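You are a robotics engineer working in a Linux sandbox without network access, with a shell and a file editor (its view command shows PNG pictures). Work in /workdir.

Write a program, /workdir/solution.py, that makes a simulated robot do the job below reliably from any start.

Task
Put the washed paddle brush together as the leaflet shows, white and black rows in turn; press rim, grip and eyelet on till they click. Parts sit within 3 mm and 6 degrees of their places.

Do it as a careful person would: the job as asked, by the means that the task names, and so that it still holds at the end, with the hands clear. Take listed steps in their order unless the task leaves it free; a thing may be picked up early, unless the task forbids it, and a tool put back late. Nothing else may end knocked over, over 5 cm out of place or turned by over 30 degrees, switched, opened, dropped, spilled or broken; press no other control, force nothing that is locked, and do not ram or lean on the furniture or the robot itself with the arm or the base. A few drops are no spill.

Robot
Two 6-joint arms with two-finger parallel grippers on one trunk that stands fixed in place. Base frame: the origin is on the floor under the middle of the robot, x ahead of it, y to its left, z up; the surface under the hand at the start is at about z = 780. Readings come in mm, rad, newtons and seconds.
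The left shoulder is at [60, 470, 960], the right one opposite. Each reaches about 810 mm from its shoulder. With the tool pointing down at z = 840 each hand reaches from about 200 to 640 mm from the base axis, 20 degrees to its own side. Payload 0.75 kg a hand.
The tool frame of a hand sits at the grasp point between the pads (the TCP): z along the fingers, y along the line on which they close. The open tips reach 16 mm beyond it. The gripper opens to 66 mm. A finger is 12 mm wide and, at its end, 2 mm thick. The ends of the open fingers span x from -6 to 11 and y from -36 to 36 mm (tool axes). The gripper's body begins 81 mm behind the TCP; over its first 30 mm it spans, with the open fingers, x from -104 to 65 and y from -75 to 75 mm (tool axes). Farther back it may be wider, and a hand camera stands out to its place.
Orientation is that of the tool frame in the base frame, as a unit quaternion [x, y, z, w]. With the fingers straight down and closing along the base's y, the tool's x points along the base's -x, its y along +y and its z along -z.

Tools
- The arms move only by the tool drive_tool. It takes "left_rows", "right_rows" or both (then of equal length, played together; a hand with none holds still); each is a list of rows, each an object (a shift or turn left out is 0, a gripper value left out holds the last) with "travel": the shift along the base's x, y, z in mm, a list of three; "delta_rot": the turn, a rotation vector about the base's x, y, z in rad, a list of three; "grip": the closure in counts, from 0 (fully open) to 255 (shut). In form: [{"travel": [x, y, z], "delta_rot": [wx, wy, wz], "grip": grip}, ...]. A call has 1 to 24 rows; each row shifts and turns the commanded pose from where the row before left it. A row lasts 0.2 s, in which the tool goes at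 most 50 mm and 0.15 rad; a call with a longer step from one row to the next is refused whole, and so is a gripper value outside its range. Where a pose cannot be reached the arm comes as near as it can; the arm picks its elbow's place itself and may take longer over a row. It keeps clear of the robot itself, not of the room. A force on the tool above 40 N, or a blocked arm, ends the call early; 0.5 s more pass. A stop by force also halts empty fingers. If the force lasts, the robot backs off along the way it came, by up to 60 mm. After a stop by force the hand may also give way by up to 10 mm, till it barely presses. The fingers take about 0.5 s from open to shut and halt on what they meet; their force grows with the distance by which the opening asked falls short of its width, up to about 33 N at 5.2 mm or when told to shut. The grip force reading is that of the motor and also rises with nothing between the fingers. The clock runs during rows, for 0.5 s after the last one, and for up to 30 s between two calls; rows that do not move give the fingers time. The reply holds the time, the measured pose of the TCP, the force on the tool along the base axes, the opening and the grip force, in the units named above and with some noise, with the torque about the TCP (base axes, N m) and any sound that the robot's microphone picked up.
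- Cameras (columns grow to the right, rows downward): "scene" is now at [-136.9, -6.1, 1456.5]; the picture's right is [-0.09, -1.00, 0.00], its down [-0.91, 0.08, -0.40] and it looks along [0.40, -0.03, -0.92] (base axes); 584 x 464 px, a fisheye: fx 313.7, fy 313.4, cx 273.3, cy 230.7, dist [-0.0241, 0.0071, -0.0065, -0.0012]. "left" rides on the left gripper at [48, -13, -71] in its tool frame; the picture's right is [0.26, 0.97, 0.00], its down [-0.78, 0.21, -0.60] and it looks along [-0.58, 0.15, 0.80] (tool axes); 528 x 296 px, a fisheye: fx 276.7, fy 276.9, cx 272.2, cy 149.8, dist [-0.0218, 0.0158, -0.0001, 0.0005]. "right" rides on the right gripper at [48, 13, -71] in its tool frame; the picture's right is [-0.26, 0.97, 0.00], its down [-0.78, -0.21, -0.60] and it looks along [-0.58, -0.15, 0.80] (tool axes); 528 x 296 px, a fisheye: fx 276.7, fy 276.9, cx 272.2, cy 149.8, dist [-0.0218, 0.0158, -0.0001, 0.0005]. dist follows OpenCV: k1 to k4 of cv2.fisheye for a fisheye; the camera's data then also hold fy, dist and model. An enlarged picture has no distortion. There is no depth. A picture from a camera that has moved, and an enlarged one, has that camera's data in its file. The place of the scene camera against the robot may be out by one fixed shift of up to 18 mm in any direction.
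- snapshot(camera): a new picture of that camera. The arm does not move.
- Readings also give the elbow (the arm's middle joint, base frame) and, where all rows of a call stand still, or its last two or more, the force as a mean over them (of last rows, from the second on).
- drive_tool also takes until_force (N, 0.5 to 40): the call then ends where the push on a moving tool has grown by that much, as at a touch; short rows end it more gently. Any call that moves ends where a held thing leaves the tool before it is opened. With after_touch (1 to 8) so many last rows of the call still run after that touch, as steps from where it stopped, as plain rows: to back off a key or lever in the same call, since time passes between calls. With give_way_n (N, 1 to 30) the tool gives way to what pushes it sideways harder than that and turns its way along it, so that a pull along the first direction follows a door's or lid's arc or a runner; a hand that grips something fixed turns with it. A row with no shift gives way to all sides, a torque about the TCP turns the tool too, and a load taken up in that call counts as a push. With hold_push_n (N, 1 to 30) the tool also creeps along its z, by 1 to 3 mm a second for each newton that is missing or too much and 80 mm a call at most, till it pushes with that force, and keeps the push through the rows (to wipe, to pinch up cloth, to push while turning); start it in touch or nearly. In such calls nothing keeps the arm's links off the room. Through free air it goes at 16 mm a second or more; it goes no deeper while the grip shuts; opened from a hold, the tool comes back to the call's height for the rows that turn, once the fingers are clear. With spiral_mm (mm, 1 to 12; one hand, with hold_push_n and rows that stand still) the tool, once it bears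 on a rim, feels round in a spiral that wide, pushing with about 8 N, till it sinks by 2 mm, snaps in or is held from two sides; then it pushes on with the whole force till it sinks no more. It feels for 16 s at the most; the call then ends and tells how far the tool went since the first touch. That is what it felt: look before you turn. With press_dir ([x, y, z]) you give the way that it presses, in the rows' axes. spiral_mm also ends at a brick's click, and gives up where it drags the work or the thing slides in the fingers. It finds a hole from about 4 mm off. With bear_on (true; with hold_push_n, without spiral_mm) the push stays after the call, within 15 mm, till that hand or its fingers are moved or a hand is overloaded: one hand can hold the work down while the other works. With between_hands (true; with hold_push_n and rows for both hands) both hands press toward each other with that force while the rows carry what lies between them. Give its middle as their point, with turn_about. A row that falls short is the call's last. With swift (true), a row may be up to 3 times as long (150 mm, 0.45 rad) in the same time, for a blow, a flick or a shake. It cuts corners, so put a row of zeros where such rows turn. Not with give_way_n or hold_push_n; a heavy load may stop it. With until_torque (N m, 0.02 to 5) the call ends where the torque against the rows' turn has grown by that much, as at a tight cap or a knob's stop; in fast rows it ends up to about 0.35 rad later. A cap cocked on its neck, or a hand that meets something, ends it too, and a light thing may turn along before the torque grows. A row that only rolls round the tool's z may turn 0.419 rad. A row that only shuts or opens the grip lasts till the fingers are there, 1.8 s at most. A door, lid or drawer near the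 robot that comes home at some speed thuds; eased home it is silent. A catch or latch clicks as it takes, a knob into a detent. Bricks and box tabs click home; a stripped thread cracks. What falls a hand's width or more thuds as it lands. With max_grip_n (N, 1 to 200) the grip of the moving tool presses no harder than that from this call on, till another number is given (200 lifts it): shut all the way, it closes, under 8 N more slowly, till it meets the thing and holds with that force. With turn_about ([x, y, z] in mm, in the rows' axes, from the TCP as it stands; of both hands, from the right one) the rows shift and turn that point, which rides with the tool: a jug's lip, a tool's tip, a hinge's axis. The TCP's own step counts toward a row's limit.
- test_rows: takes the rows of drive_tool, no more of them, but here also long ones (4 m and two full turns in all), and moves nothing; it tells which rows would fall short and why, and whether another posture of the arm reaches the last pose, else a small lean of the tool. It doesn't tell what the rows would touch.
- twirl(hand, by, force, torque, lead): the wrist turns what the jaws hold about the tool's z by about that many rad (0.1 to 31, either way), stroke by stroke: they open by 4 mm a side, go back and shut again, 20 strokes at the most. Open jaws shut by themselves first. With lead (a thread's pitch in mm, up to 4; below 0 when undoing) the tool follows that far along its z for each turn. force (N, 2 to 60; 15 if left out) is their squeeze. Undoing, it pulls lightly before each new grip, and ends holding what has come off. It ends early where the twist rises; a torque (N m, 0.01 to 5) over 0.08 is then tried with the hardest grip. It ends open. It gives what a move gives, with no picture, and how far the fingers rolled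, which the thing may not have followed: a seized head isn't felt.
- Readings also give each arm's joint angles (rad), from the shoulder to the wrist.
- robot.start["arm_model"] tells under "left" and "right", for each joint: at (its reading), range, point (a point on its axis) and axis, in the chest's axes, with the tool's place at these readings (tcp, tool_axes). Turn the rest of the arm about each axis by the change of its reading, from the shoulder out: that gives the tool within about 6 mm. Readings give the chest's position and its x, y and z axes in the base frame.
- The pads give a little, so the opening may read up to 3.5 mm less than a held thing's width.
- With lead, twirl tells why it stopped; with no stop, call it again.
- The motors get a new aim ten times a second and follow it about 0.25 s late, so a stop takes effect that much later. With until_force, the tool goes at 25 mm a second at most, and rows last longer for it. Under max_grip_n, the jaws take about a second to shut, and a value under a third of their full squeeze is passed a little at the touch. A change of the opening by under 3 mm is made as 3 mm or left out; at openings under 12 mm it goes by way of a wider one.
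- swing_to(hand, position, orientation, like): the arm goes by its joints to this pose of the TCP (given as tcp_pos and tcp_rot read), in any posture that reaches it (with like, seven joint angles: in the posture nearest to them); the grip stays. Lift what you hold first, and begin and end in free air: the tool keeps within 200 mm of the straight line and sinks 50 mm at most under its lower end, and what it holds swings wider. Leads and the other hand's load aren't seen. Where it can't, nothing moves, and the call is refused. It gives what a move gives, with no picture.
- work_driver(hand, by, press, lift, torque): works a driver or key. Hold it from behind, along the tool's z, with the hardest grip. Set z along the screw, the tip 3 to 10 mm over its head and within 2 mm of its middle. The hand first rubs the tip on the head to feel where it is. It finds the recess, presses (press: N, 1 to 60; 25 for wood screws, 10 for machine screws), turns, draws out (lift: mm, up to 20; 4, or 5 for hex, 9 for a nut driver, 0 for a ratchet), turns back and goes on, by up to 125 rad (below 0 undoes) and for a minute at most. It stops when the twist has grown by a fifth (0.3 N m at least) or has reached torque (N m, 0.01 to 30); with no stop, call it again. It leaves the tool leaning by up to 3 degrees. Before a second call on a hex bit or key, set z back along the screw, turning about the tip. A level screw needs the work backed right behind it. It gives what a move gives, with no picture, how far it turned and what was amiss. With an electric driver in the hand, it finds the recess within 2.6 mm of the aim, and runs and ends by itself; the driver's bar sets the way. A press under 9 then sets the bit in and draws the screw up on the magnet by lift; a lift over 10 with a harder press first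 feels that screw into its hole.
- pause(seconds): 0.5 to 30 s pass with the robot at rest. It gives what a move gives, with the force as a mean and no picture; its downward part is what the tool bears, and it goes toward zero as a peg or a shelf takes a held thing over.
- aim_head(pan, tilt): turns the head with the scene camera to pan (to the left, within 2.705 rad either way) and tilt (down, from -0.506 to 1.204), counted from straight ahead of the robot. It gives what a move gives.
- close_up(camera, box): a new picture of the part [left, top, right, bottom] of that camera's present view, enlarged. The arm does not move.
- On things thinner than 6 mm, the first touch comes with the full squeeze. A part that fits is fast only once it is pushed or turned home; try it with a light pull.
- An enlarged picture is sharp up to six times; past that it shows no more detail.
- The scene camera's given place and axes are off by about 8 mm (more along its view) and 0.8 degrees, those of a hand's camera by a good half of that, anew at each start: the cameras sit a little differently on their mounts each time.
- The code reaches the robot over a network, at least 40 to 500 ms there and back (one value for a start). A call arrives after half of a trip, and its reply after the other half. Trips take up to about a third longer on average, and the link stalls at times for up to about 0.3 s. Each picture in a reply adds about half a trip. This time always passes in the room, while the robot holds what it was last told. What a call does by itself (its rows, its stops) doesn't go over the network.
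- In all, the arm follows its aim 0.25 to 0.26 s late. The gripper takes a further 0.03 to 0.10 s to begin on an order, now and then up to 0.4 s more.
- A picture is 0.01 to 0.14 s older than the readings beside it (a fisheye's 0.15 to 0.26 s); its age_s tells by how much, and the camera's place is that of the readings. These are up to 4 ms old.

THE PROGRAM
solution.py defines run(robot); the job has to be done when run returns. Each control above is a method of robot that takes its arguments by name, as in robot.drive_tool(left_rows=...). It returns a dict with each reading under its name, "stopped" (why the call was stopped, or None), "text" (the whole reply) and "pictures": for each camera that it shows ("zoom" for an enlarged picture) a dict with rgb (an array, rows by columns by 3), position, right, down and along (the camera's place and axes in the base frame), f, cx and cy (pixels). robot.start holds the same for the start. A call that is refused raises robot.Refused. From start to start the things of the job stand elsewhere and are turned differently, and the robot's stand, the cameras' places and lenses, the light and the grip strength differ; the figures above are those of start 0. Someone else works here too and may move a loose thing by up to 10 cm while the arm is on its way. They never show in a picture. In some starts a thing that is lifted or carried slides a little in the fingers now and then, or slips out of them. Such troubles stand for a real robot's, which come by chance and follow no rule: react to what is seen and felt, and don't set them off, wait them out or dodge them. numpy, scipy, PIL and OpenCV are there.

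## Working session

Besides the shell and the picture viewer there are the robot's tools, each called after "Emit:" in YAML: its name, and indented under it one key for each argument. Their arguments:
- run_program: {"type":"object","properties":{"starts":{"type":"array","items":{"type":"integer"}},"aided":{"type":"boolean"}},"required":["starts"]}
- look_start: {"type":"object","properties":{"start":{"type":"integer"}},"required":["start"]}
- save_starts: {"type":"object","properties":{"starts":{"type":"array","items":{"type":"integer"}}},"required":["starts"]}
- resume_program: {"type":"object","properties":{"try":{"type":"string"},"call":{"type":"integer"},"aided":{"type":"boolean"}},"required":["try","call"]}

Start 0 reads:
time_s: 0.0
left_tcp_pos: [288.7, 205.1, 1105.4]
left_tcp_rot: [0.001, 1.0, 0.006, -0.004]
left_ft_force: [0.7, 0.2, -1.5]
left_moment: [0.01, -0.01, 0.02]
left_finger_gap: 66.0
left_grasp_force: 0.0
left_joint angles: [0.859, -0.01, 0.0, 1.433, 0.0, 1.735, 0.855]
left_elbow: [97.0, 427.1, 1261.0]
right_tcp_pos: [348.0, -57.9, 1034.7]
right_tcp_rot: [-0.002, 1.0, -0.007, -0.005]
right_ft_force: [0.1, 0.6, 0.3]
right_moment: [0.01, 0.02, 0.01]
right_finger_gap: 66.0
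right_grasp_force: 0.0
right_joint angles: [0.96, 0.567, 0.0, 0.826, 0.002, 1.768, 0.956]
right_elbow: [180.9, -297.1, 1181.1]
chest position: [0.0, -0.1, 960.0]
chest axes: [[1.0, -0.0002, 0.0], [0.0002, 1.0, 0.0], [0.0, 0.0, 1.0]]
head pan, tilt: [-0.087, 1.159]
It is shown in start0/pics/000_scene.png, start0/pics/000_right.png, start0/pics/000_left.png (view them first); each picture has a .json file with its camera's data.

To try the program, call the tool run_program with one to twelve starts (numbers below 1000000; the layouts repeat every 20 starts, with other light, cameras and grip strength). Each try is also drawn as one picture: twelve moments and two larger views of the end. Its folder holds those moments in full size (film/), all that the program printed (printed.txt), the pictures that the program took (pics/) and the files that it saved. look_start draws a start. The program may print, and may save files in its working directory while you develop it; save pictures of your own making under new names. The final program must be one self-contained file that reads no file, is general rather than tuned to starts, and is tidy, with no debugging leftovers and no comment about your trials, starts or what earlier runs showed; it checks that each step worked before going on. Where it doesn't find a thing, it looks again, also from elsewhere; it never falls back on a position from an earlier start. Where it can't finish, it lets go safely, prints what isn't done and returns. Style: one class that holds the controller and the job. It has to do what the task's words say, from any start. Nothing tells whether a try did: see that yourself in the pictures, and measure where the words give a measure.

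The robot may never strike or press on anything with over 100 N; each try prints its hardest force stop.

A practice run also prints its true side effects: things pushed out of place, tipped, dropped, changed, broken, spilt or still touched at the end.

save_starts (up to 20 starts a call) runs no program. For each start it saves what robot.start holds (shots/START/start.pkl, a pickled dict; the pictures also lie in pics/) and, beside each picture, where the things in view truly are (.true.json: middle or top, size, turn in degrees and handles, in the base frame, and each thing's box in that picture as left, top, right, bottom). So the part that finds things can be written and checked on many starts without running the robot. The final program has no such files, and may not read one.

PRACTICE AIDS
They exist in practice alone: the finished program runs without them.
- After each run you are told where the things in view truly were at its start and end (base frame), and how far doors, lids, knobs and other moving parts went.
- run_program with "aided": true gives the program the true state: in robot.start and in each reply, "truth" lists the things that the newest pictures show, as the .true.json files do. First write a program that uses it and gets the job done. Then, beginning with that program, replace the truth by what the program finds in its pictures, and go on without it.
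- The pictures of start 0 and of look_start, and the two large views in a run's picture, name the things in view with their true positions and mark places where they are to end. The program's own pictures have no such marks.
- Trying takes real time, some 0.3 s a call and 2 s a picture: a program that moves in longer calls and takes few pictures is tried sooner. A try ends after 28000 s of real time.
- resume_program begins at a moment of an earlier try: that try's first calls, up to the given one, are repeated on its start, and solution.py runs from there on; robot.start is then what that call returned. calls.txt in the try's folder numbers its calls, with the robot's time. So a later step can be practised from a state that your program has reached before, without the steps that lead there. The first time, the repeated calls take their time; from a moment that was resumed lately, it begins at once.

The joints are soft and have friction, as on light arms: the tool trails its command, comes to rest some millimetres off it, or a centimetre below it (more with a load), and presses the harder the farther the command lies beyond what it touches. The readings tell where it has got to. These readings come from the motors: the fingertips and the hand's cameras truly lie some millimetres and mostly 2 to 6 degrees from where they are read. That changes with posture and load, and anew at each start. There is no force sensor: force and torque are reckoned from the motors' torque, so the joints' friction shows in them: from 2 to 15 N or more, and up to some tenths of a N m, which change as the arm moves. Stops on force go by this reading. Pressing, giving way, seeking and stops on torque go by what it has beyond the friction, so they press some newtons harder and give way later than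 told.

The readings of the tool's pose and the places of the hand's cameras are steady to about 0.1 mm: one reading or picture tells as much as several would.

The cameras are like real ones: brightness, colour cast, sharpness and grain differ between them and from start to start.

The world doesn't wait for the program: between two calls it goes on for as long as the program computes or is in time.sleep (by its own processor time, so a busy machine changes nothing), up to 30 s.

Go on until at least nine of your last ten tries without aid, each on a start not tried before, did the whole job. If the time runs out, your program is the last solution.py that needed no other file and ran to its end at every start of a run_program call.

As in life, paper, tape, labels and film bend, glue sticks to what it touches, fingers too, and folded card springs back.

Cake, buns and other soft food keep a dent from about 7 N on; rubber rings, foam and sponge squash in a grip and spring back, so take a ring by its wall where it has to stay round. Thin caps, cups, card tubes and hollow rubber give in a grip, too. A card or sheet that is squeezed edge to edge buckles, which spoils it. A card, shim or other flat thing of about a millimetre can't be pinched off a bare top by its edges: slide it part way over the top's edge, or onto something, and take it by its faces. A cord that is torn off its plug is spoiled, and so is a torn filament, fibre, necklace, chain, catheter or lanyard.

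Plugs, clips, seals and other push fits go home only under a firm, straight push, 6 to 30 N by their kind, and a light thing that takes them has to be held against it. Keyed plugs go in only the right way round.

```bash
cd /workdir; ls -laR . | head -50; for f in start0/pics/*.json; do echo $f; cat $f; echo; done; nproc; free -g; python3 -c "import numpy, scipy, cv2, PIL; print(numpy.__version__, scipy.__version__, cv2.__version__, PIL.__version__)"; python3 --version
```

```text
.:
total 16
drwxr-xr-x  4 agent agent 4096 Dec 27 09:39 .
drwxr-xr-x 22 root  root  4096 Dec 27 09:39 ..
drwxr-xr-x  2 agent agent 4096 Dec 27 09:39 pics
drwxr-xr-x  3 agent agent 4096 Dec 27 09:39 start0

./pics:
total 8
drwxr-xr-x 2 agent agent 4096 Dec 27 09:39 .
drwxr-xr-x 4 agent agent 4096 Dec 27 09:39 ..

./start0:
total 12
drwxr-xr-x 3 agent agent 4096 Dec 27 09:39 .
drwxr-xr-x 4 agent agent 4096 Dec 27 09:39 ..
drwxr-xr-x 2 agent agent 4096 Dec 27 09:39 pics

./start0/pics:
total 808
drwxr-xr-x 2 agent agent   4096 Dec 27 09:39 .
drwxr-xr-x 3 agent agent   4096 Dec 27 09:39 ..
-rw-r--r-- 1 agent agent    272 Jan  1  1970 000_left.json
-rw-r--r-- 1 agent agent 228996 Jan  1  1970 000_left.png
-rw-r--r-- 1 agent agent    274 Jan  1  1970 000_right.json
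-rw-r--r-- 1 agent agent 214952 Jan  1  1970 000_right.png
-rw-r--r-- 1 agent agent    274 Jan  1  1970 000_scene.json
-rw-r--r-- 1 agent agent 358565 Jan  1  1970 000_scene.png
start0/pics/000_left.json
{"position": [241.0, 191.0, 1176.5], "right": [-0.2534, 0.9672, 0.0129], "down": [0.7822, 0.197, 0.5911], "along": [0.5692, 0.1598, -0.8065], "f": 276.7, "cx": 272.2, "cy": 149.8, "fy": 276.9, "dist": [-0.0218, 0.0158, -0.0001, 0.0005], "model": "fisheye", "age_s": 0.241}
start0/pics/000_right.json
{"position": [300.6, -43.9, 1106.4], "right": [0.2531, 0.9673, -0.0173], "down": [0.7832, -0.1943, 0.5907], "along": [0.568, -0.1631, -0.8067], "f": 276.7, "cx": 272.2, "cy": 149.8, "fy": 276.9, "dist": [-0.0218, 0.0158, -0.0001, 0.0005], "model": "fisheye", "age_s": 0.198}
start0/pics/000_scene.json
{"position": [-136.9, -6.1, 1456.5], "right": [-0.0872, -0.9962, 0.0], "down": [-0.913, 0.0799, -0.4001], "along": [0.3986, -0.0349, -0.9165], "f": 313.7, "cx": 273.3, "cy": 230.7, "fy": 313.4, "dist": [-0.0241, 0.0071, -0.0065, -0.0012], "model": "fisheye", "age_s": 0.216}
2
               total        used        free      shared  buff/cache   available
Mem:               3           0           3           0           0           3
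Swap:              0           0           0
2.3.5 1.16.1 4.12.0 12.3.0
Python 3.13.15
```

View /workdir/start0/pics/000_scene.png

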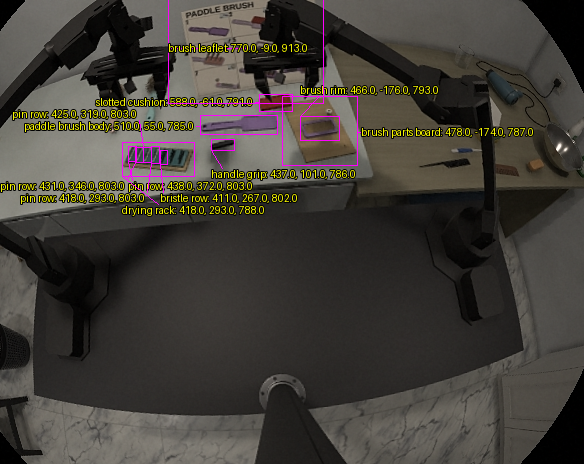

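View /workdir/start0/pics/000_right.png

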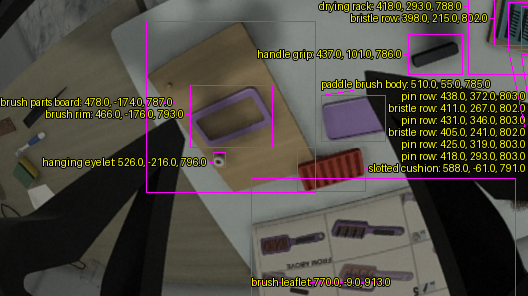

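View /workdir/start0/pics/000_left.png

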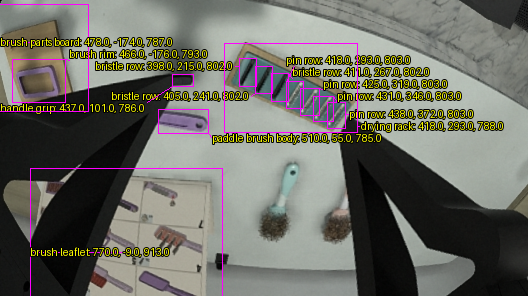

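Emit:
save_starts:
  starts: [0,1,2,3,4,5,6,7,8,9,10,11,12,13,14,15,16,17,18,19]

```text
shots/0: start.pkl, pics/000_scene.true.json, pics/000_right.true.json, pics/000_left.true.json
shots/1: start.pkl, pics/000_scene.true.json, pics/000_right.true.json, pics/000_left.true.json
shots/2: start.pkl, pics/000_scene.true.json, pics/000_right.true.json, pics/000_left.true.json
shots/3: start.pkl, pics/000_scene.true.json, pics/000_right.true.json, pics/000_left.true.json
shots/4: start.pkl, pics/000_scene.true.json, pics/000_right.true.json, pics/000_left.true.json
shots/5: start.pkl, pics/000_scene.true.json, pics/000_right.true.json, pics/000_left.true.json
shots/6: start.pkl, pics/000_scene.true.json, pics/000_right.true.json, pics/000_left.true.json
shots/7: start.pkl, pics/000_scene.true.json, pics/000_right.true.json, pics/000_left.true.json
shots/8: start.pkl, pics/000_scene.true.json, pics/000_right.true.json, pics/000_left.true.json
shots/9: start.pkl, pics/000_scene.true.json, pics/000_right.true.json, pics/000_left.true.json
shots/10: start.pkl, pics/000_scene.true.json, pics/000_right.true.json, pics/000_left.true.json
shots/11: start.pkl, pics/000_scene.true.json, pics/000_right.true.json, pics/000_left.true.json
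shots/12: start.pkl, pics/000_scene.true.json, pics/000_right.true.json, pics/000_left.true.json
shots/13: start.pkl, pics/000_scene.true.json, pics/000_right.true.json, pics/000_left.true.json
shots/14: start.pkl, pics/000_scene.true.json, pics/000_right.true.json, pics/000_left.true.json
shots/15: start.pkl, pics/000_scene.true.json, pics/000_right.true.json, pics/000_left.true.json
shots/16: start.pkl, pics/000_scene.true.json, pics/000_right.true.json, pics/000_left.true.json
shots/17: start.pkl, pics/000_scene.true.json, pics/000_right.true.json, pics/000_left.true.json
shots/18: start.pkl, pics/000_scene.true.json, pics/000_right.true.json, pics/000_left.true.json
shots/19: start.pkl, pics/000_scene.true.json, pics/000_right.true.json, pics/000_left.true.json
```

Emit:
look_start:
  start: 1

```text
time_s: 0.0
left_tcp_pos: [340.9, 89.5, 1019.8]
left_tcp_rot: [0.003, 1.0, 0.007, -0.004]
left_ft_force: [0.3, -0.2, 0.2]
left_moment: [0.0, -0.01, -0.02]
left_finger_gap: 66.0
left_grasp_force: 0.0
left_joint angles: [0.935, 0.417, 0.0, 1.122, 0.0, 1.618, 0.93]
left_elbow: [164.9, 328.0, 1210.0]
right_tcp_pos: [354.1, -220.2, 1055.8]
right_tcp_rot: [-0.002, 1.0, -0.004, -0.006]
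right_ft_force: [-1.2, 0.5, 0.2]
right_moment: [0.0, 0.01, 0.01]
right_finger_gap: 66.0
right_grasp_force: 0.1
right_joint angles: [0.703, 0.099, 0.0, 1.463, 0.002, 1.595, 0.698]
right_elbow: [128.1, -412.1, 1253.0]
chest position: [0.1, -0.0, 960.1]
chest axes: [[1.0, -0.0002, 0.0], [0.0002, 1.0, 0.0], [0.0, 0.0, 1.0]]
head pan, tilt: [-0.082, 0.674]
pictures: runs/002_start1/pics/000_scene.png, runs/002_start1/pics/000_right.png, runs/002_start1/pics/000_left.png
```

```bash
cd /workdir; ls -R shots/0 runs; python3 -m json.tool shots/0/pics/000_scene.true.json | tr -d ' \n' | sed 's/},{/},\n{/g'; echo; python3 -c "
import pickle
s=pickle.load(open('shots/0/start.pkl','rb'))
for k,v in s.items():
    if k=='pictures':
        for c,p in v.items(): print(c,{a:(b if a!='rgb' else b.shape) for a,b in p.items()})
    else: print(k,':',v)
"
```

```text
runs:
002_start1

runs/002_start1:
pics

runs/002_start1/pics:
000_left.json
000_left.png
000_right.json
000_right.png
000_scene.json
000_scene.png

shots/0:
pics
start.pkl

shots/0/pics:
000_left.json
000_left.png
000_left.true.json
000_right.json
000_right.png
000_right.true.json
000_scene.json
000_scene.png
000_scene.true.json
{"time_s":0.0,"things":[{"name":"paddlebrushbody","centre":[510.0,55.0,785.0],"size":[226.0,58.0,11.0],"yaw":-90.0,"tilt":0,"foot_top_z":[780.0,791.0],"box":[200,115,277,134]},
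{"name":"pinrow","centre":[438.0,372.0,803.0],"size":[5.0,45.0,23.0],"yaw":-104.0,"tilt":0,"foot_top_z":[791.0,814.0],"box":[128,146,136,161]},
{"name":"bristlerow","centre":[411.0,267.0,802.0],"size":[5.0,45.0,21.0],"yaw":-104.0,"tilt":0,"foot_top_z":[791.0,812.0],"box":[160,150,167,164]},
{"name":"pinrow","centre":[431.0,346.0,803.0],"size":[5.0,45.0,23.0],"yaw":-104.0,"tilt":0,"foot_top_z":[791.0,814.0],"box":[135,147,143,162]},
{"name":"bristlerow","centre":[405.0,241.0,802.0],"size":[5.0,45.0,21.0],"yaw":-104.0,"tilt":0,"foot_top_z":[791.0,812.0]},
{"name":"pinrow","centre":[425.0,319.0,803.0],"size":[5.0,45.0,23.0],"yaw":-104.0,"tilt":0,"foot_top_z":[791.0,814.0],"box":[143,147,151,162]},
{"name":"bristlerow","centre":[398.0,215.0,802.0],"size":[5.0,45.0,21.0],"yaw":-104.0,"tilt":0,"foot_top_z":[791.0,812.0]},
{"name":"pinrow","centre":[418.0,293.0,803.0],"size":[5.0,45.0,23.0],"yaw":-104.0,"tilt":0,"foot_top_z":[791.0,814.0],"box":[151,146,159,163]},
{"name":"slottedcushion","centre":[588.0,-61.0,791.0],"size":[96.0,51.0,10.0],"yaw":-88.0,"tilt":7,"foot_top_z":[780.0,802.0],"box":[259,94,292,111]},
{"name":"brushrim","centre":[466.0,-176.0,793.0],"size":[104.0,58.0,10.0],"yaw":-80.0,"tilt":0,"foot_top_z":[788.0,798.0],"box":[300,116,339,140]},
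{"name":"handlegrip","centre":[437.0,101.0,786.0],"size":[66.0,15.0,12.0],"yaw":101.0,"tilt":0,"foot_top_z":[780.0,792.0],"box":[211,139,234,150]},
{"name":"hangingeyelet","centre":[526.0,-216.0,796.0],"size":[18.0,18.0,16.0],"yaw":-89.0,"tilt":0,"foot_top_z":[788.0,803.0]},
{"name":"brushpartsboard","centre":[478.0,-174.0,787.0],"size":[150.0,235.0,14.0],"yaw":-80.0,"tilt":0,"foot_top_z":[780.0,794.0],"box":[282,96,357,165]},
{"name":"dryingrack","centre":[418.0,293.0,788.0],"size":[205.0,75.0,16.0],"yaw":-104.0,"tilt":0,"foot_top_z":[780.0,796.0],"box":[122,142,194,176]},
{"name":"brushleaflet","centre":[770.0,-9.0,913.0],"size":[420.0,193.0,265.0],"yaw":-83.0,"tilt":0,"foot_top_z":[780.0,1045.0],"box":[168,-4,323,103]}]}
stopped : None
text : time_s: 0.0
left_tcp_pos: [288.7, 205.1, 1105.4]
left_tcp_rot: [0.001, 1.0, 0.006, -0.004]
left_ft_force: [0.7, 0.2, -1.5]
left_moment: [0.01, -0.01, 0.02]
left_finger_gap: 66.0
left_grasp_force: 0.0
left_joint angles: [0.859, -0.01, 0.0, 1.433, 0.0, 1.735, 0.855]
left_elbow: [97.0, 427.1, 1261.0]
right_tcp_pos: [348.0, -57.9, 1034.7]
right_tcp_rot: [-0.002, 1.0, -0.007, -0.005]
right_ft_force: [0.1, 0.6, 0.3]
right_moment: [0.01, 0.02, 0.01]
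right_finger_gap: 66.0
right_grasp_force: 0.0
right_joint angles: [0.96, 0.567, 0.0, 0.826, 0.002, 1.768, 0.956]
right_elbow: [180.9, -297.1, 1181.1]
chest position: [0.0, -0.1, 960.0]
chest axes: [[1.0, -0.0002, 0.0], [0.0002, 1.0, 0.0], [0.0, 0.0, 1.0]]
head pan, tilt: [-0.087, 1.159]
time_s : 0.0
left_tcp_pos : [288.7, 205.1, 1105.4]
left_tcp_rot : [0.001, 1.0, 0.006, -0.004]
left_ft_force : [0.7, 0.2, -1.5]
left_moment : [0.01, -0.01, 0.02]
left_finger_gap : 66.0
left_grasp_force : 0.0
left_joint angles : [0.859, -0.01, 0.0, 1.433, 0.0, 1.735, 0.855]
left_elbow : [97.0, 427.1, 1261.0]
right_tcp_pos : [348.0, -57.9, 1034.7]
right_tcp_rot : [-0.002, 1.0, -0.007, -0.005]
right_ft_force : [0.1, 0.6, 0.3]
right_moment : [0.01, 0.02, 0.01]
right_finger_gap : 66.0
right_grasp_force : 0.0
right_joint angles : [0.96, 0.567, 0.0, 0.826, 0.002, 1.768, 0.956]
right_elbow : [180.9, -297.1, 1181.1]
chest position : [0.0, -0.1, 960.0]
chest axes : [[1.0, -0.0002, 0.0], [0.0002, 1.0, 0.0], [0.0, 0.0, 1.0]]
head pan, tilt : [-0.087, 1.159]
scene {'position': array([-136.9,   -6.1, 1456.5]), 'right': array([-0.0872, -0.9962,  0.    ]), 'down': array([-0.913 ,  0.0799, -0.4001]), 'along': array([ 0.3986, -0.0349, -0.9165]), 'f': 313.7, 'cx': 273.3, 'cy': 230.7, 'fy': 313.4, 'dist': array([-0.0241,  0.0071, -0.0065, -0.0012]), 'model': 'fisheye', 'age_s': 0.216, 'rgb': (464, 584, 3)}
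right {'position': array([ 300.6,  -43.9, 1106.4]), 'right': array([ 0.2531,  0.9673, -0.0173]), 'down': array([ 0.7832, -0.1943,  0.5907]), 'along': array([ 0.568 , -0.1631, -0.8067]), 'f': 276.7, 'cx': 272.2, 'cy': 149.8, 'fy': 276.9, 'dist': array([-0.0218,  0.0158, -0.0001,  0.0005]), 'model': 'fisheye', 'age_s': 0.198, 'rgb': (296, 528, 3)}
left {'position': array([ 241. ,  191. , 1176.5]), 'right': array([-0.2534,  0.9672,  0.0129]), 'down': array([0.7822, 0.197 , 0.5911]), 'along': array([ 0.5692,  0.1598, -0.8065]), 'f': 276.7, 'cx': 272.2, 'cy': 149.8, 'fy': 276.9, 'dist': array([-0.0218,  0.0158, -0.0001,  0.0005]), 'model': 'fisheye', 'age_s': 0.241, 'rgb': (296, 528, 3)}
arm_model : {'left': {'at': [0.85888, -0.011, 0.0, 1.43344, 0.0, 1.73486, 0.85573], 'range': [[-3.05433, 3.05433], [-1.81514, 1.22173], [0.0, 0.0], [0.03491, 3.10669], [-3.05433, 3.05433], [-1.8326, 2.19911], [-3.05433, 3.05433]], 'point': [[60.0, 470.0, -48.0], [60.0, 470.0, 0.0], [60.0, 470.0, 0.0], [96.8, 427.4, 300.6], [226.0, 277.7, 330.2], [290.6, 202.8, 345.0], [289.5, 204.0, 240.3]], 'axis': [[0.0, 0.0, -1.0], [0.7571, 0.6534, 0.0], [0.0, 0.0, 0.0], [0.7571, 0.6534, 0.0], [-0.6462, 0.7487, -0.1478], [0.7571, 0.6534, 0.0], [0.0102, -0.0119, 0.9999]], 'slides': [False, False, False, False, False, False, False], 'tcp': [288.6, 205.2, 145.3], 'tool_axes': [[-1.0, 0.0023, 0.0095], [0.0024, 0.9999, 0.0118], [-0.0094, 0.0119, -0.9999]]}, 'right': {'at': [0.96045, 0.56653, 0.0, 0.82554, 0.00192, 1.76732, 0.95679], 'range': [[-3.05433, 3.05433], [-1.81514, 1.22173], [0.0, 0.0], [0.03491, 3.10669], [-3.05433, 3.05433], [-1.8326, 2.19911], [-3.05433, 3.05433]], 'point': [[60.0, -470.0, -48.1], [60.0, -470.0, 0.0], [60.0, -470.0, 0.0], [181.1, -296.9, 221.2], [293.9, -135.6, 256.7], [350.3, -55.0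, 274.5], [349.0, -56.4, 169.8]], 'axis': [[0.0, 0.0, 1.0], [-0.8195, 0.5731, 0.0], [0.0, 0.0, 0.0], [-0.8195, 0.5731, 0.0], [0.564, 0.8064, 0.1778], [-0.8197, 0.5728, 0.0018], [-0.0117, -0.0136, -0.9998]], 'slides': [False, False, False, False, False, False, False], 'tcp': [348.0, -57.7, 74.8], 'tool_axes': [[-0.9999, -0.0033, 0.011], [-0.0034, 0.9999, -0.0135], [-0.0109, -0.0136, -0.9998]]}}
```

View /workdir/runs/002_start1/pics/000_scene.png

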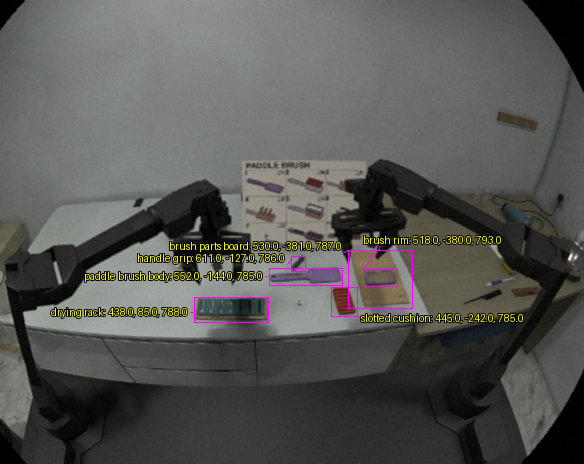

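```bash
cd /workdir; cat > list.py <<'E'
import json,pickle
for s in range(20):
    t=json.load(open(f'shots/{s}/pics/000_scene.true.json'))
    st=pickle.load(open(f'shots/{s}/start.pkl','rb'))
    print('---',s, st['left_tcp_pos'],st['right_tcp_pos'],st['head pan, tilt'],st['pictures']['scene']['position'], st['chest position'])
    rows=[]
    for x in t['things']:
        if 'row' in x['name']:
            rows.append((x['centre'][1],x['name'][0]))
            r=x
        else: print('  ',x['name'],x['centre'],x['size'],x['yaw'],x['tilt'],x['foot_top_z'])
    print('   rows',''.join(b for a,b in sorted(rows)),r['yaw'],r['size'])
E
python3 list.py
```

```text
--- 0 [288.7, 205.1, 1105.4] [348.0, -57.9, 1034.7] [-0.087, 1.159] [-136.9   -6.1 1456.5] [0.0, -0.1, 960.0]
   paddle brush body [510.0, 55.0, 785.0] [226.0, 58.0, 11.0] -90.0 0 [780.0, 791.0]
   slotted cushion [588.0, -61.0, 791.0] [96.0, 51.0, 10.0] -88.0 7 [780.0, 802.0]
   brush rim [466.0, -176.0, 793.0] [104.0, 58.0, 10.0] -80.0 0 [788.0, 798.0]
   handle grip [437.0, 101.0, 786.0] [66.0, 15.0, 12.0] 101.0 0 [780.0, 792.0]
   hanging eyelet [526.0, -216.0, 796.0] [18.0, 18.0, 16.0] -89.0 0 [788.0, 803.0]
   brush parts board [478.0, -174.0, 787.0] [150.0, 235.0, 14.0] -80.0 0 [780.0, 794.0]
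   drying rack [418.0, 293.0, 788.0] [205.0, 75.0, 16.0] -104.0 0 [780.0, 796.0]
   brush leaflet [770.0, -9.0, 913.0] [420.0, 193.0, 265.0] -83.0 0 [780.0, 1045.0]
   rows bbbpppp -104.0 [5.0, 45.0, 23.0]
--- 1 [340.9, 89.5, 1019.8] [354.1, -220.2, 1055.8] [-0.082, 0.674] [ -99.2   -8.8 1500.6] [0.1, -0.0, 960.1]
   paddle brush body [552.0, -144.0, 785.0] [226.0, 58.0, 11.0] -89.0 0 [780.0, 791.0]
   slotted cushion [445.0, -242.0, 785.0] [96.0, 51.0, 10.0] 2.0 0 [780.0, 790.0]
   brush rim [518.0, -380.0, 793.0] [104.0, 58.0, 10.0] -93.0 0 [788.0, 798.0]
   handle grip [611.0, -127.0, 786.0] [66.0, 15.0, 12.0] -39.0 0 [780.0, 792.0]
   hanging eyelet [447.0, -111.0, 788.0] [18.0, 18.0, 16.0] -29.0 0 [780.0, 796.0]
   drying rack [438.0, 85.0, 788.0] [205.0, 75.0, 16.0] -92.0 0 [780.0, 796.0]
   brush parts board [530.0, -381.0, 787.0] [150.0, 235.0, 14.0] -93.0 0 [780.0, 794.0]
   rows bbbpppp -92.0 [5.0, 45.0, 23.0]
--- 2 [285.4, 44.6, 1072.4] [310.6, -167.2, 1065.6] [0.024, 1.201] [-140.8    1.6 1453.7] [-0.0, 0.0, 960.0]
   paddle brush body [461.0, -112.0, 785.0] [226.0, 58.0, 11.0] -98.0 0 [780.0, 791.0]
   slotted cushion [404.0, -150.0, 790.0] [96.0, 51.0, 10.0] -4.0 6 [780.0, 800.0]
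   brush rim [418.0, -335.0, 793.0] [104.0, 58.0, 10.0] -90.0 0 [788.0, 798.0]
   handle grip [298.0, -155.0, 786.0] [66.0, 15.0, 12.0] -179.0 0 [780.0, 792.0]
   hanging eyelet [535.0, -154.0, 788.0] [18.0, 18.0, 16.0] 139.0 0 [780.0, 796.0]
   drying rack [343.0, 144.0, 788.0] [205.0, 75.0, 16.0] -76.0 0 [780.0, 796.0]
   brush parts board [430.0, -335.0, 787.0] [150.0, 235.0, 14.0] -90.0 0 [780.0, 794.0]
   brush leaflet [696.0, -145.0, 913.0] [420.0, 193.0, 265.0] -92.0 0 [780.0, 1045.0]
   rows bbbpppp -76.0 [5.0, 45.0, 23.0]
--- 3 [396.7, 362.0, 1018.5] [285.3, -40.5, 1064.0] [0.414, 0.934] [-124.    36.4 1474.7] [0.0, 0.0, 960.0]
   paddle brush body [405.0, 46.0, 785.0] [226.0, 58.0, 11.0] -103.0 0 [780.0, 791.0]
   slotted cushion [307.0, -20.0, 785.0] [96.0, 51.0, 10.0] 73.0 0 [780.0, 790.0]
   brush rim [368.0, -185.0, 793.0] [104.0, 58.0, 10.0] -90.0 0 [788.0, 798.0]
   handle grip [228.0, -252.0, 786.0] [66.0, 15.0, 12.0] -34.0 0 [780.0, 792.0]
   hanging eyelet [283.0, -113.0, 796.0] [18.0, 18.0, 16.0] -145.0 0 [788.0, 803.0]
   drying rack [333.0, 296.0, 788.0] [205.0, 75.0, 16.0] -91.0 0 [780.0, 796.0]
   hairbrush [574.0, 340.0, 796.0] [224.0, 56.0, 33.0] 1.0 0 [780.0, 813.0]Traceback (most recent call last):
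  File "/workdir/list.py", line 11, in <module>
    else: print('  ',x['name'],x['centre'],x['size'],x['yaw'],x['tilt'],x['foot_top_z'])
                                           ~^^^^^^^^
KeyError: 'size'
```

```bash
cd /workdir; mkdir -p v; python3 -c "
from PIL import Image
W=Image.new('RGB',(584*4,464*3))
for i in range(12):
    W.paste(Image.open(f'shots/{i}/pics/000_scene.png'),(584*(i%4),464*(i//4)))
W.save('v/m0.png')
W=Image.new('RGB',(584*4,464*2))
for i in range(8):
    W.paste(Image.open(f'shots/{i+12}/pics/000_scene.png'),(584*(i%4),464*(i//4)))
W.save('v/m1.png')
"
```

```text
(no output)
```

View /workdir/v/m0.png

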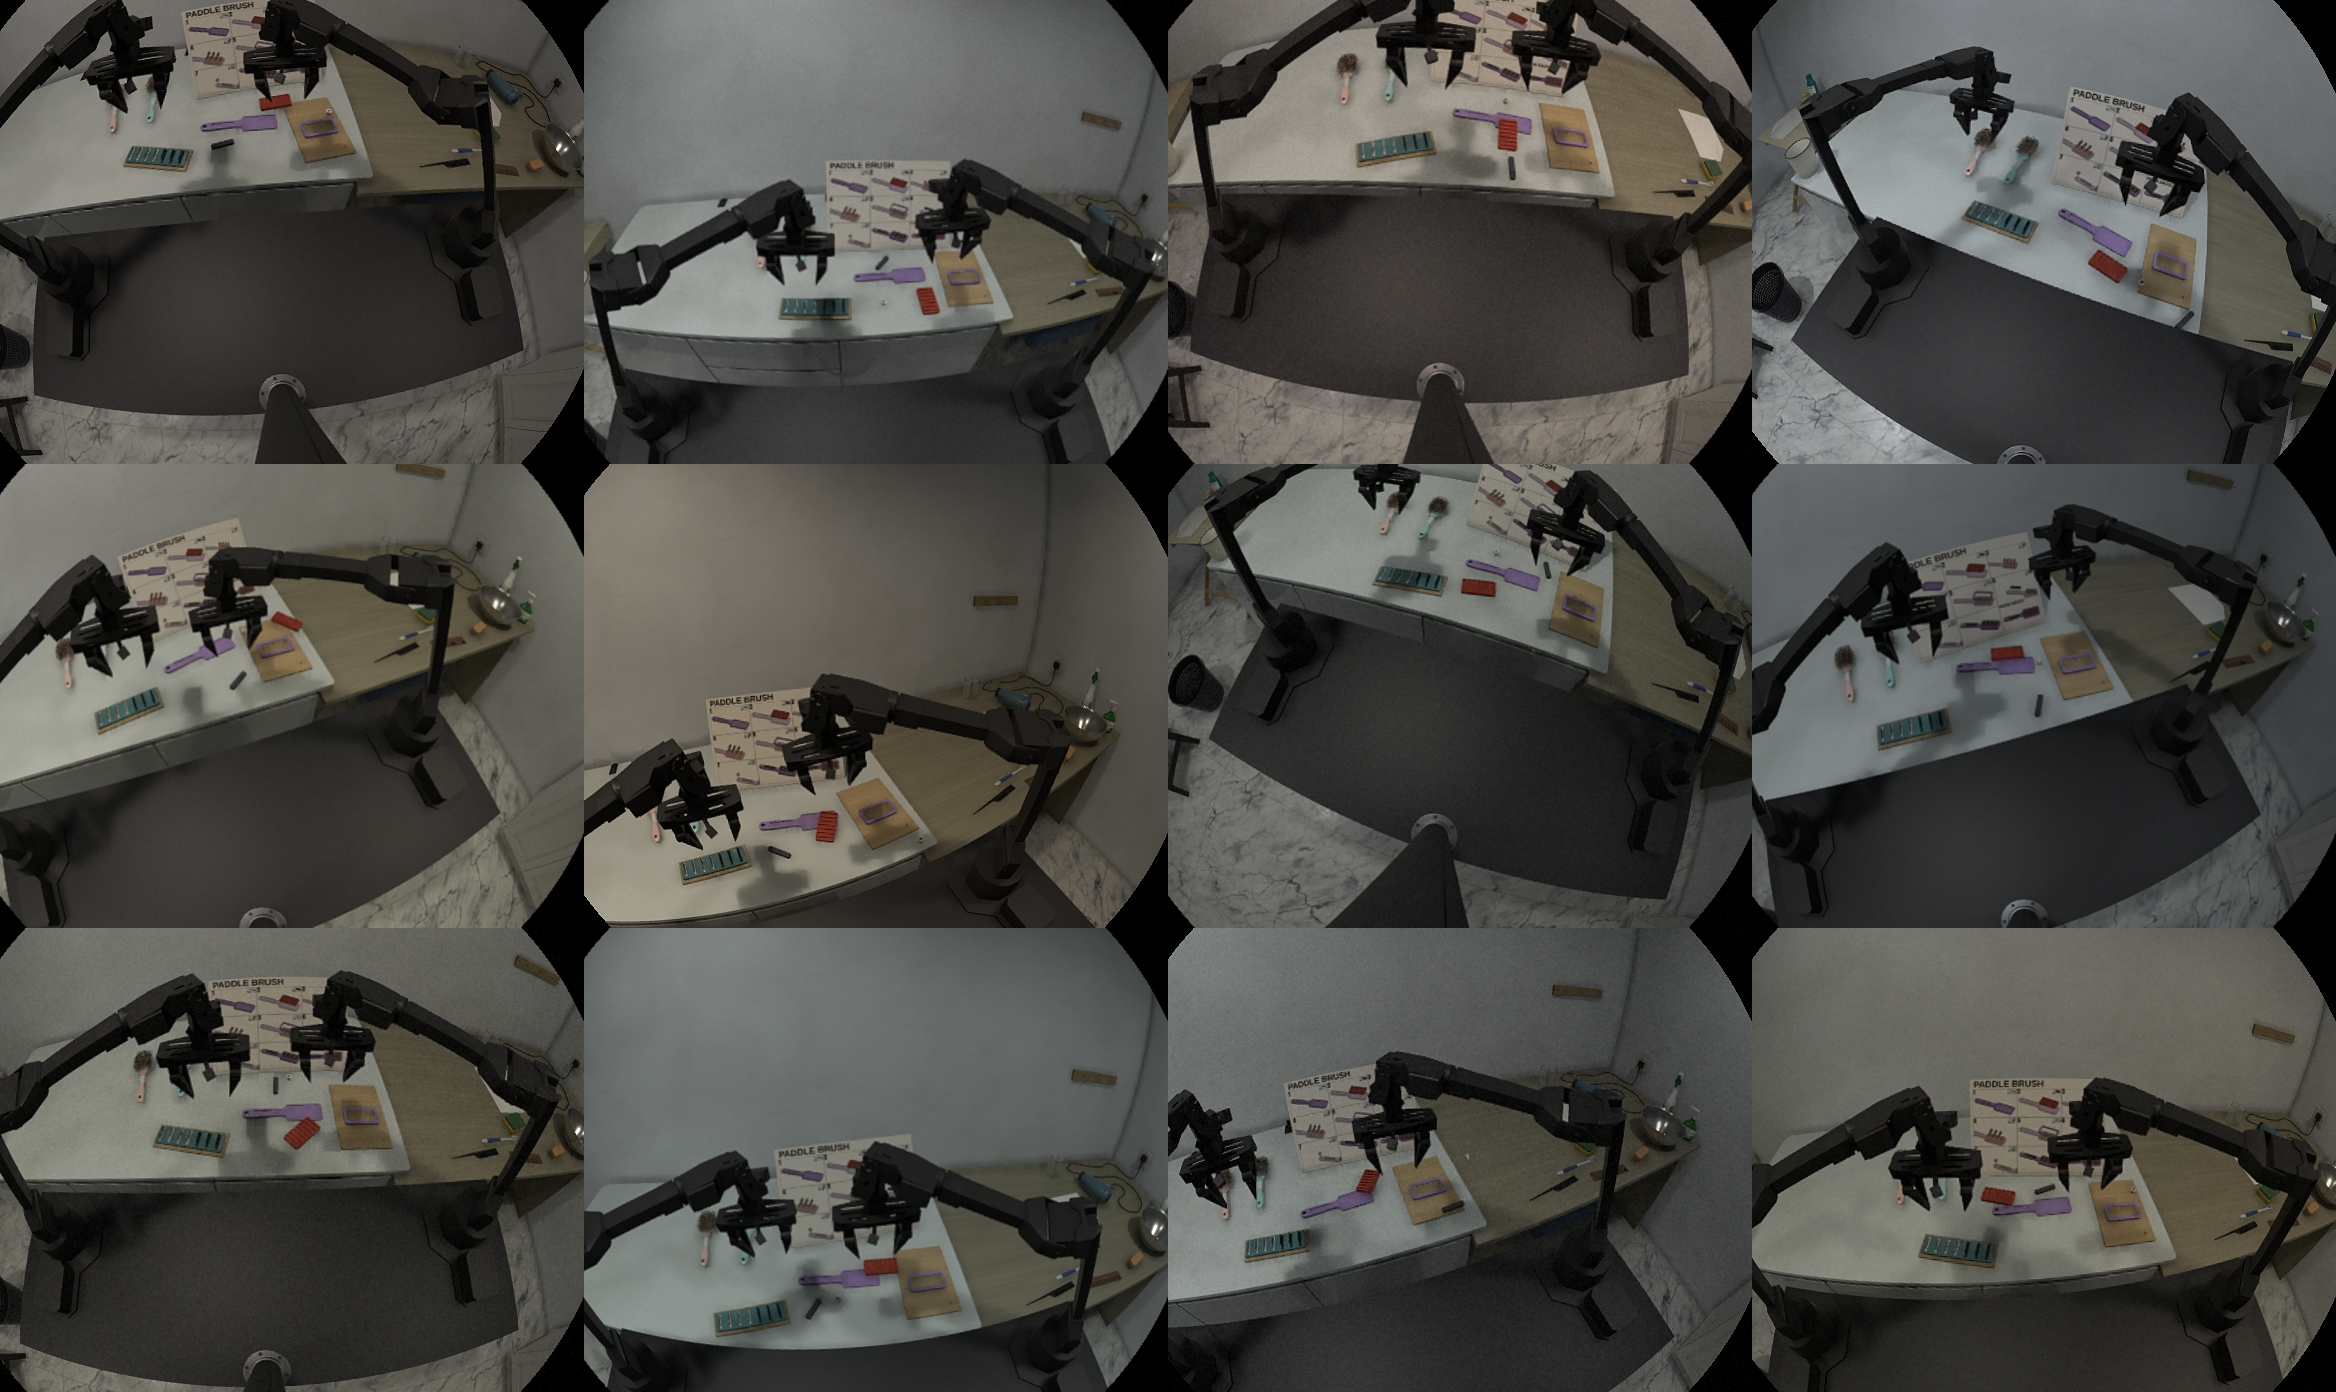

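```bash
cd /workdir; cat > list.py <<'E'
import json,pickle
for s in range(20):
    things={}
    for c in ['scene','left','right']:
        t=json.load(open(f'shots/{s}/pics/000_{c}.true.json'))
        for x in t['things']:
            things[(x['name'],str(x.get('centre',x.get('top'))))]=x
    st=pickle.load(open(f'shots/{s}/start.pkl','rb'))
    print('---',s, st['left_tcp_pos'],st['right_tcp_pos'],st['head pan, tilt'])
    rows=[]
    for x in things.values():
        if 'row' in x['name']:
            rows.append((x['centre'][1],x['name'][0]))
            r=x
        elif 'size' in x: print('  ',x['name'][-10:],[int(a) for a in x['centre']],int(x['yaw']),x['tilt'] or '', x['foot_top_z'] if x['tilt'] else '',end=';')
        else: print('  ',{k:v for k,v in x.items() if k!='box'},end=';')
    print('   rows',''.join(b for a,b in sorted(rows)))
E
python3 list.py
```

```text
--- 0 [288.7, 205.1, 1105.4] [348.0, -57.9, 1034.7] [-0.087, 1.159]
   brush body [510, 55, 785] -90  ;   ed cushion [588, -61, 791] -88 7 [780.0, 802.0];   brush rim [466, -176, 793] -80  ;   andle grip [437, 101, 786] 101  ;   ing eyelet [526, -216, 796] -89  ;   arts board [478, -174, 787] -80  ;   rying rack [418, 293, 788] -104  ;   sh leaflet [770, -9, 913] -83  ;   rows bbbpppp
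--- 1 [340.9, 89.5, 1019.8] [354.1, -220.2, 1055.8] [-0.082, 0.674]
   brush body [552, -144, 785] -89  ;   ed cushion [445, -242, 785] 2  ;   brush rim [518, -380, 793] -93  ;   andle grip [611, -127, 786] -39  ;   ing eyelet [447, -111, 788] -29  ;   rying rack [438, 85, 788] -92  ;   arts board [530, -381, 787] -93  ;   rows bbbpppp
--- 2 [285.4, 44.6, 1072.4] [310.6, -167.2, 1065.6] [0.024, 1.201]
   brush body [461, -112, 785] -98  ;   ed cushion [404, -150, 790] -4 6 [780.0, 800.0];   brush rim [418, -335, 793] -90  ;   andle grip [298, -155, 786] -179  ;   ing eyelet [535, -154, 788] 139  ;   rying rack [343, 144, 788] -76  ;   arts board [430, -335, 787] -90  ;   sh leaflet [696, -145, 913] -92  ;   rows bbbpppp
--- 3 [396.7, 362.0, 1018.5] [285.3, -40.5, 1064.0] [0.414, 0.934]
   brush body [405, 46, 785] -103  ;   ed cushion [307, -20, 785] 73  ;   brush rim [368, -185, 793] -90  ;   andle grip [228, -252, 786] -34  ;   ing eyelet [283, -113, 796] -145  ;   rying rack [333, 296, 788] -91  ;   hairbrush [574, 340, 796] 1  ;   {'name': 'hair clump', 'centre': [646.0, 342.0, 814.0], 'corners': [[682.0, 317.0, 806.0], [681.0, 370.0, 811.0], [611.0, 368.0, 806.0], [612.0, 315.0, 807.0]], 'top_z': 824.0};   hairbrush [563, 486, 796] 9  ;   rows bbbpppp
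--- 4 [277.8, 79.3, 1070.6] [328.6, -127.2, 988.0] [-0.356, 0.956]
   brush body [524, -64, 785] -78  ;   ed cushion [564, -363, 792] 44 11 [777.0, 808.0];   brush rim [468, -285, 793] -90  ;   andle grip [391, -147, 786] 128  ;   ing eyelet [562, -219, 796] -6  ;   arts board [480, -285, 787] -90  ;   rying rack [404, 172, 788] -83  ;   rows bbbpppp
--- 5 [280.0, 67.1, 1044.2] [299.6, -186.5, 1091.1] [-0.428, 0.511]
   brush body [467, -118, 785] -101  ;   ed cushion [421, -192, 792] 152 7 [780.0, 804.0];   brush rim [413, -345, 793] -87  ;   andle grip [384, -43, 786] 48  ;   ing eyelet [272, -405, 788] 124  ;   rying rack [391, 144, 788] -85  ;   arts board [425, -344, 787] -87  ;   rows bbbpppp
--- 6 [408.9, 339.3, 1026.1] [349.8, -49.4, 1020.2] [0.339, 1.201]
   brush body [510, 55, 785] -90  ;   ed cushion [425, 104, 785] 103  ;   brush rim [468, -188, 793] -91  ;   andle grip [581, -73, 786] 18  ;   ing eyelet [583, 91, 788] -122  ;   rying rack [386, 296, 788] -84  ;   arts board [480, -188, 787] -91  ;   hairbrush [674, 340, 796] 1  ;   hairbrush [663, 486, 796] 9  ;   rows bbbpppp
--- 7 [285.3, 44.0, 1059.6] [411.2, -299.6, 1032.0] [-0.325, 0.96]
   brush body [438, -124, 785] -105  ;   ed cushion [472, -170, 789] -101 11 [780.0, 799.0];   brush rim [369, -348, 793] -94  ;   andle grip [272, -197, 786] 153  ;   ing eyelet [410, -246, 788] 11 73 [774.0, 802.0];   arts board [381, -349, 787] -94  ;   rying rack [306, 138, 788] -91  ;   sh leaflet [642, -110, 913] -84  ;   hairbrush [574, 190, 796] 1  ;   rows bbbpppp
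--- 8 [276.0, 85.1, 1059.1] [324.4, -138.9, 1043.8] [-0.028, 1.023]
   brush body [439, -63, 785] -89  ;   ed cushion [366, -112, 789] -48 4 [780.0, 797.0];   brush rim [418, -285, 793] -90  ;   andle grip [546, -49, 786] 177  ;   ing eyelet [578, -91, 788] -17  ;   rying rack [356, 189, 788] -102  ;   arts board [430, -285, 787] -90  ;   sh leaflet [706, -66, 913] -88  ;   rows bbbpppp
--- 9 [319.9, 150.8, 1041.5] [281.5, -63.2, 1055.2] [-0.086, 0.579]
   brush body [408, 7, 785] -90  ;   ed cushion [436, -115, 793] -91 1 [787.0, 798.0];   brush rim [366, -233, 793] -90  ;   andle grip [314, 77, 786] -30  ;   ing eyelet [336, 12, 788] 125  ;   rying rack [283, 244, 788] -75  ;   arts board [378, -233, 787] -90  ;   sh leaflet [655, -41, 913] -82  ;   hairbrush [574, 290, 796] 1  ;   rows bbbpppp
--- 10 [301.7, 183.8, 1102.8] [327.3, -131.6, 1056.2] [-0.37, 0.754]
   brush body [503, 37, 785] -86  ;   ed cushion [561, -76, 790] -28 6 [780.0, 800.0];   brush rim [468, -235, 793] -90  ;   andle grip [378, -280, 794] -86  ;   ing eyelet [579, -414, 765] -24 73 [753.0, 777.0];   arts board [480, -235, 787] -90  ;   rying rack [409, 235, 788] -93  ;   rows bbbpppp
--- 11 [270.8, 102.3, 1059.5] [313.4, -162.1, 1038.1] [-0.084, 0.724]
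   brush body [467, -75, 785] -88  ;   ed cushion [520, 18, 785] -107  ;   brush rim [417, -331, 793] -91  ;   andle grip [534, -122, 786] -72  ;   rying rack [338, 129, 788] -101  ;   arts board [429, -331, 787] -91  ;   sh leaflet [690, -120, 913] -95  ;   rows bbbpppp
--- 12 [262.9, 120.6, 1092.9] [313.8, -162.2, 1096.9] [-0.422, 0.972]
   brush body [548, -60, 785] -106  ;   ed cushion [454, -128, 789] 131 4 [780.0, 798.0];   brush rim [518, -285, 793] -90  ;   andle grip [752, -362, 786] 160  ;   ing eyelet [379, -365, 788] 178  ;   rying rack [483, 195, 788] -101  ;   arts board [530, -285, 787] -90  ;   rows bbbpppp
--- 13 [319.9, 149.8, 1018.6] [330.3, -123.4, 988.0] [0.035, 0.457]
   brush body [599, 19, 785] -91  ;   ed cushion [456, 33, 785] -59  ;   brush rim [515, -234, 793] -90  ;   andle grip [396, -330, 786] -178  ;   ing eyelet [611, -293, 796] 11  ;   rying rack [459, 238, 788] -90  ;   arts board [527, -234, 787] -90  ;   rows bbbpppp
--- 14 [345.3, 69.7, 986.8] [386.2, -270.2, 1074.3] [-0.469, 1.103]
   brush body [453, -102, 785] -89  ;   ed cushion [449, -236, 793] -162 1 [787.0, 798.0];   brush rim [417, -342, 793] -89  ;   andle grip [516, -318, 794] -156  ;   ing eyelet [299, -131, 788] 34  ;   rying rack [357, 130, 788] -95  ;   arts board [429, -342, 787] -89  ;   hairbrush [624, 190, 796] 1  ;   {'name': 'hair clump', 'centre': [696.0, 192.0, 814.0], 'corners': [[732.0, 167.0, 806.0], [731.0, 220.0, 811.0], [661.0, 218.0, 806.0], [662.0, 165.0, 807.0]], 'top_z': 824.0};   rows bbbpppp
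--- 15 [345.3, 69.6, 987.4] [344.8, -235.4, 1082.0] [0.098, 1.016]
   brush body [387, -105, 785] -77  ;   ed cushion [455, -287, 793] 34  ;   brush rim [362, -345, 793] -87  ;   andle grip [504, -421, 786] 3  ;   ing eyelet [239, -172, 788] -134  ;   rying rack [300, 137, 788] -76  ;   arts board [374, -344, 787] -87  ;   hairbrush [574, 190, 796] 1  ;   sh leaflet [646, -172, 913] -91  ;   rows bbbpppp
--- 16 [369.9, 299.5, 1071.5] [341.7, -84.9, 987.2] [0.363, 1.009]
   brush body [412, 28, 785] -65  ;   ed cushion [486, 10, 789] -49 6 [780.0, 798.0];   brush rim [368, -185, 793] -90  ;   andle grip [252, -64, 786] -158  ;   ing eyelet [232, -130, 788] -25  ;   arts board [380, -185, 787] -90  ;   rying rack [301, 294, 788] -92  ;   sh leaflet [665, -28, 913] -94  ;   hairbrush [574, 340, 796] 1  ;   rows bbbpppp
--- 17 [332.6, 118.6, 1042.9] [334.9, -109.9, 1012.3] [0.25, 0.782]
   brush body [458, -37, 785] -91  ;   ed cushion [504, -65, 790] -119 7 [780.0, 800.0];   brush rim [415, -273, 793] -93  ;   andle grip [300, -238, 792] 164 11 [780.0, 804.0];   ing eyelet [475, -301, 796] 119  ;   rying rack [351, 179, 788] -102  ;   arts board [427, -274, 787] -93  ;   sh leaflet [693, -132, 913] -96  ;   hairbrush [624, 240, 796] 1  ;   rows bbbpppp
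--- 18 [340.9, 89.7, 1017.6] [306.9, -175.2, 1089.0] [-0.367, 0.84]
   brush body [527, -63, 785] -100  ;   ed cushion [546, -171, 791] 114 7 [780.0, 802.0];   brush rim [468, -335, 793] -90  ;   andle grip [321, -37, 786] -129  ;   ing eyelet [563, -348, 796] 140  ;   rying rack [398, 134, 788] -95  ;   arts board [480, -335, 787] -90  ;   hairbrush [674, 190, 796] 1  ;   rows bbbpppp
--- 19 [337.1, 103.6, 1033.6] [329.1, -126.1, 988.1] [0.283, 0.581]
   brush body [590, -27, 785] -108  ;   ed cushion [602, -291, 793] -86  ;   brush rim [512, -297, 793] -86  ;   andle grip [558, -128, 793] -9  ;   ing eyelet [502, -36, 788] -86  ;   rying rack [427, 182, 788] -87  ;   arts board [524, -296, 787] -86  ;   rows bbbpppp
```

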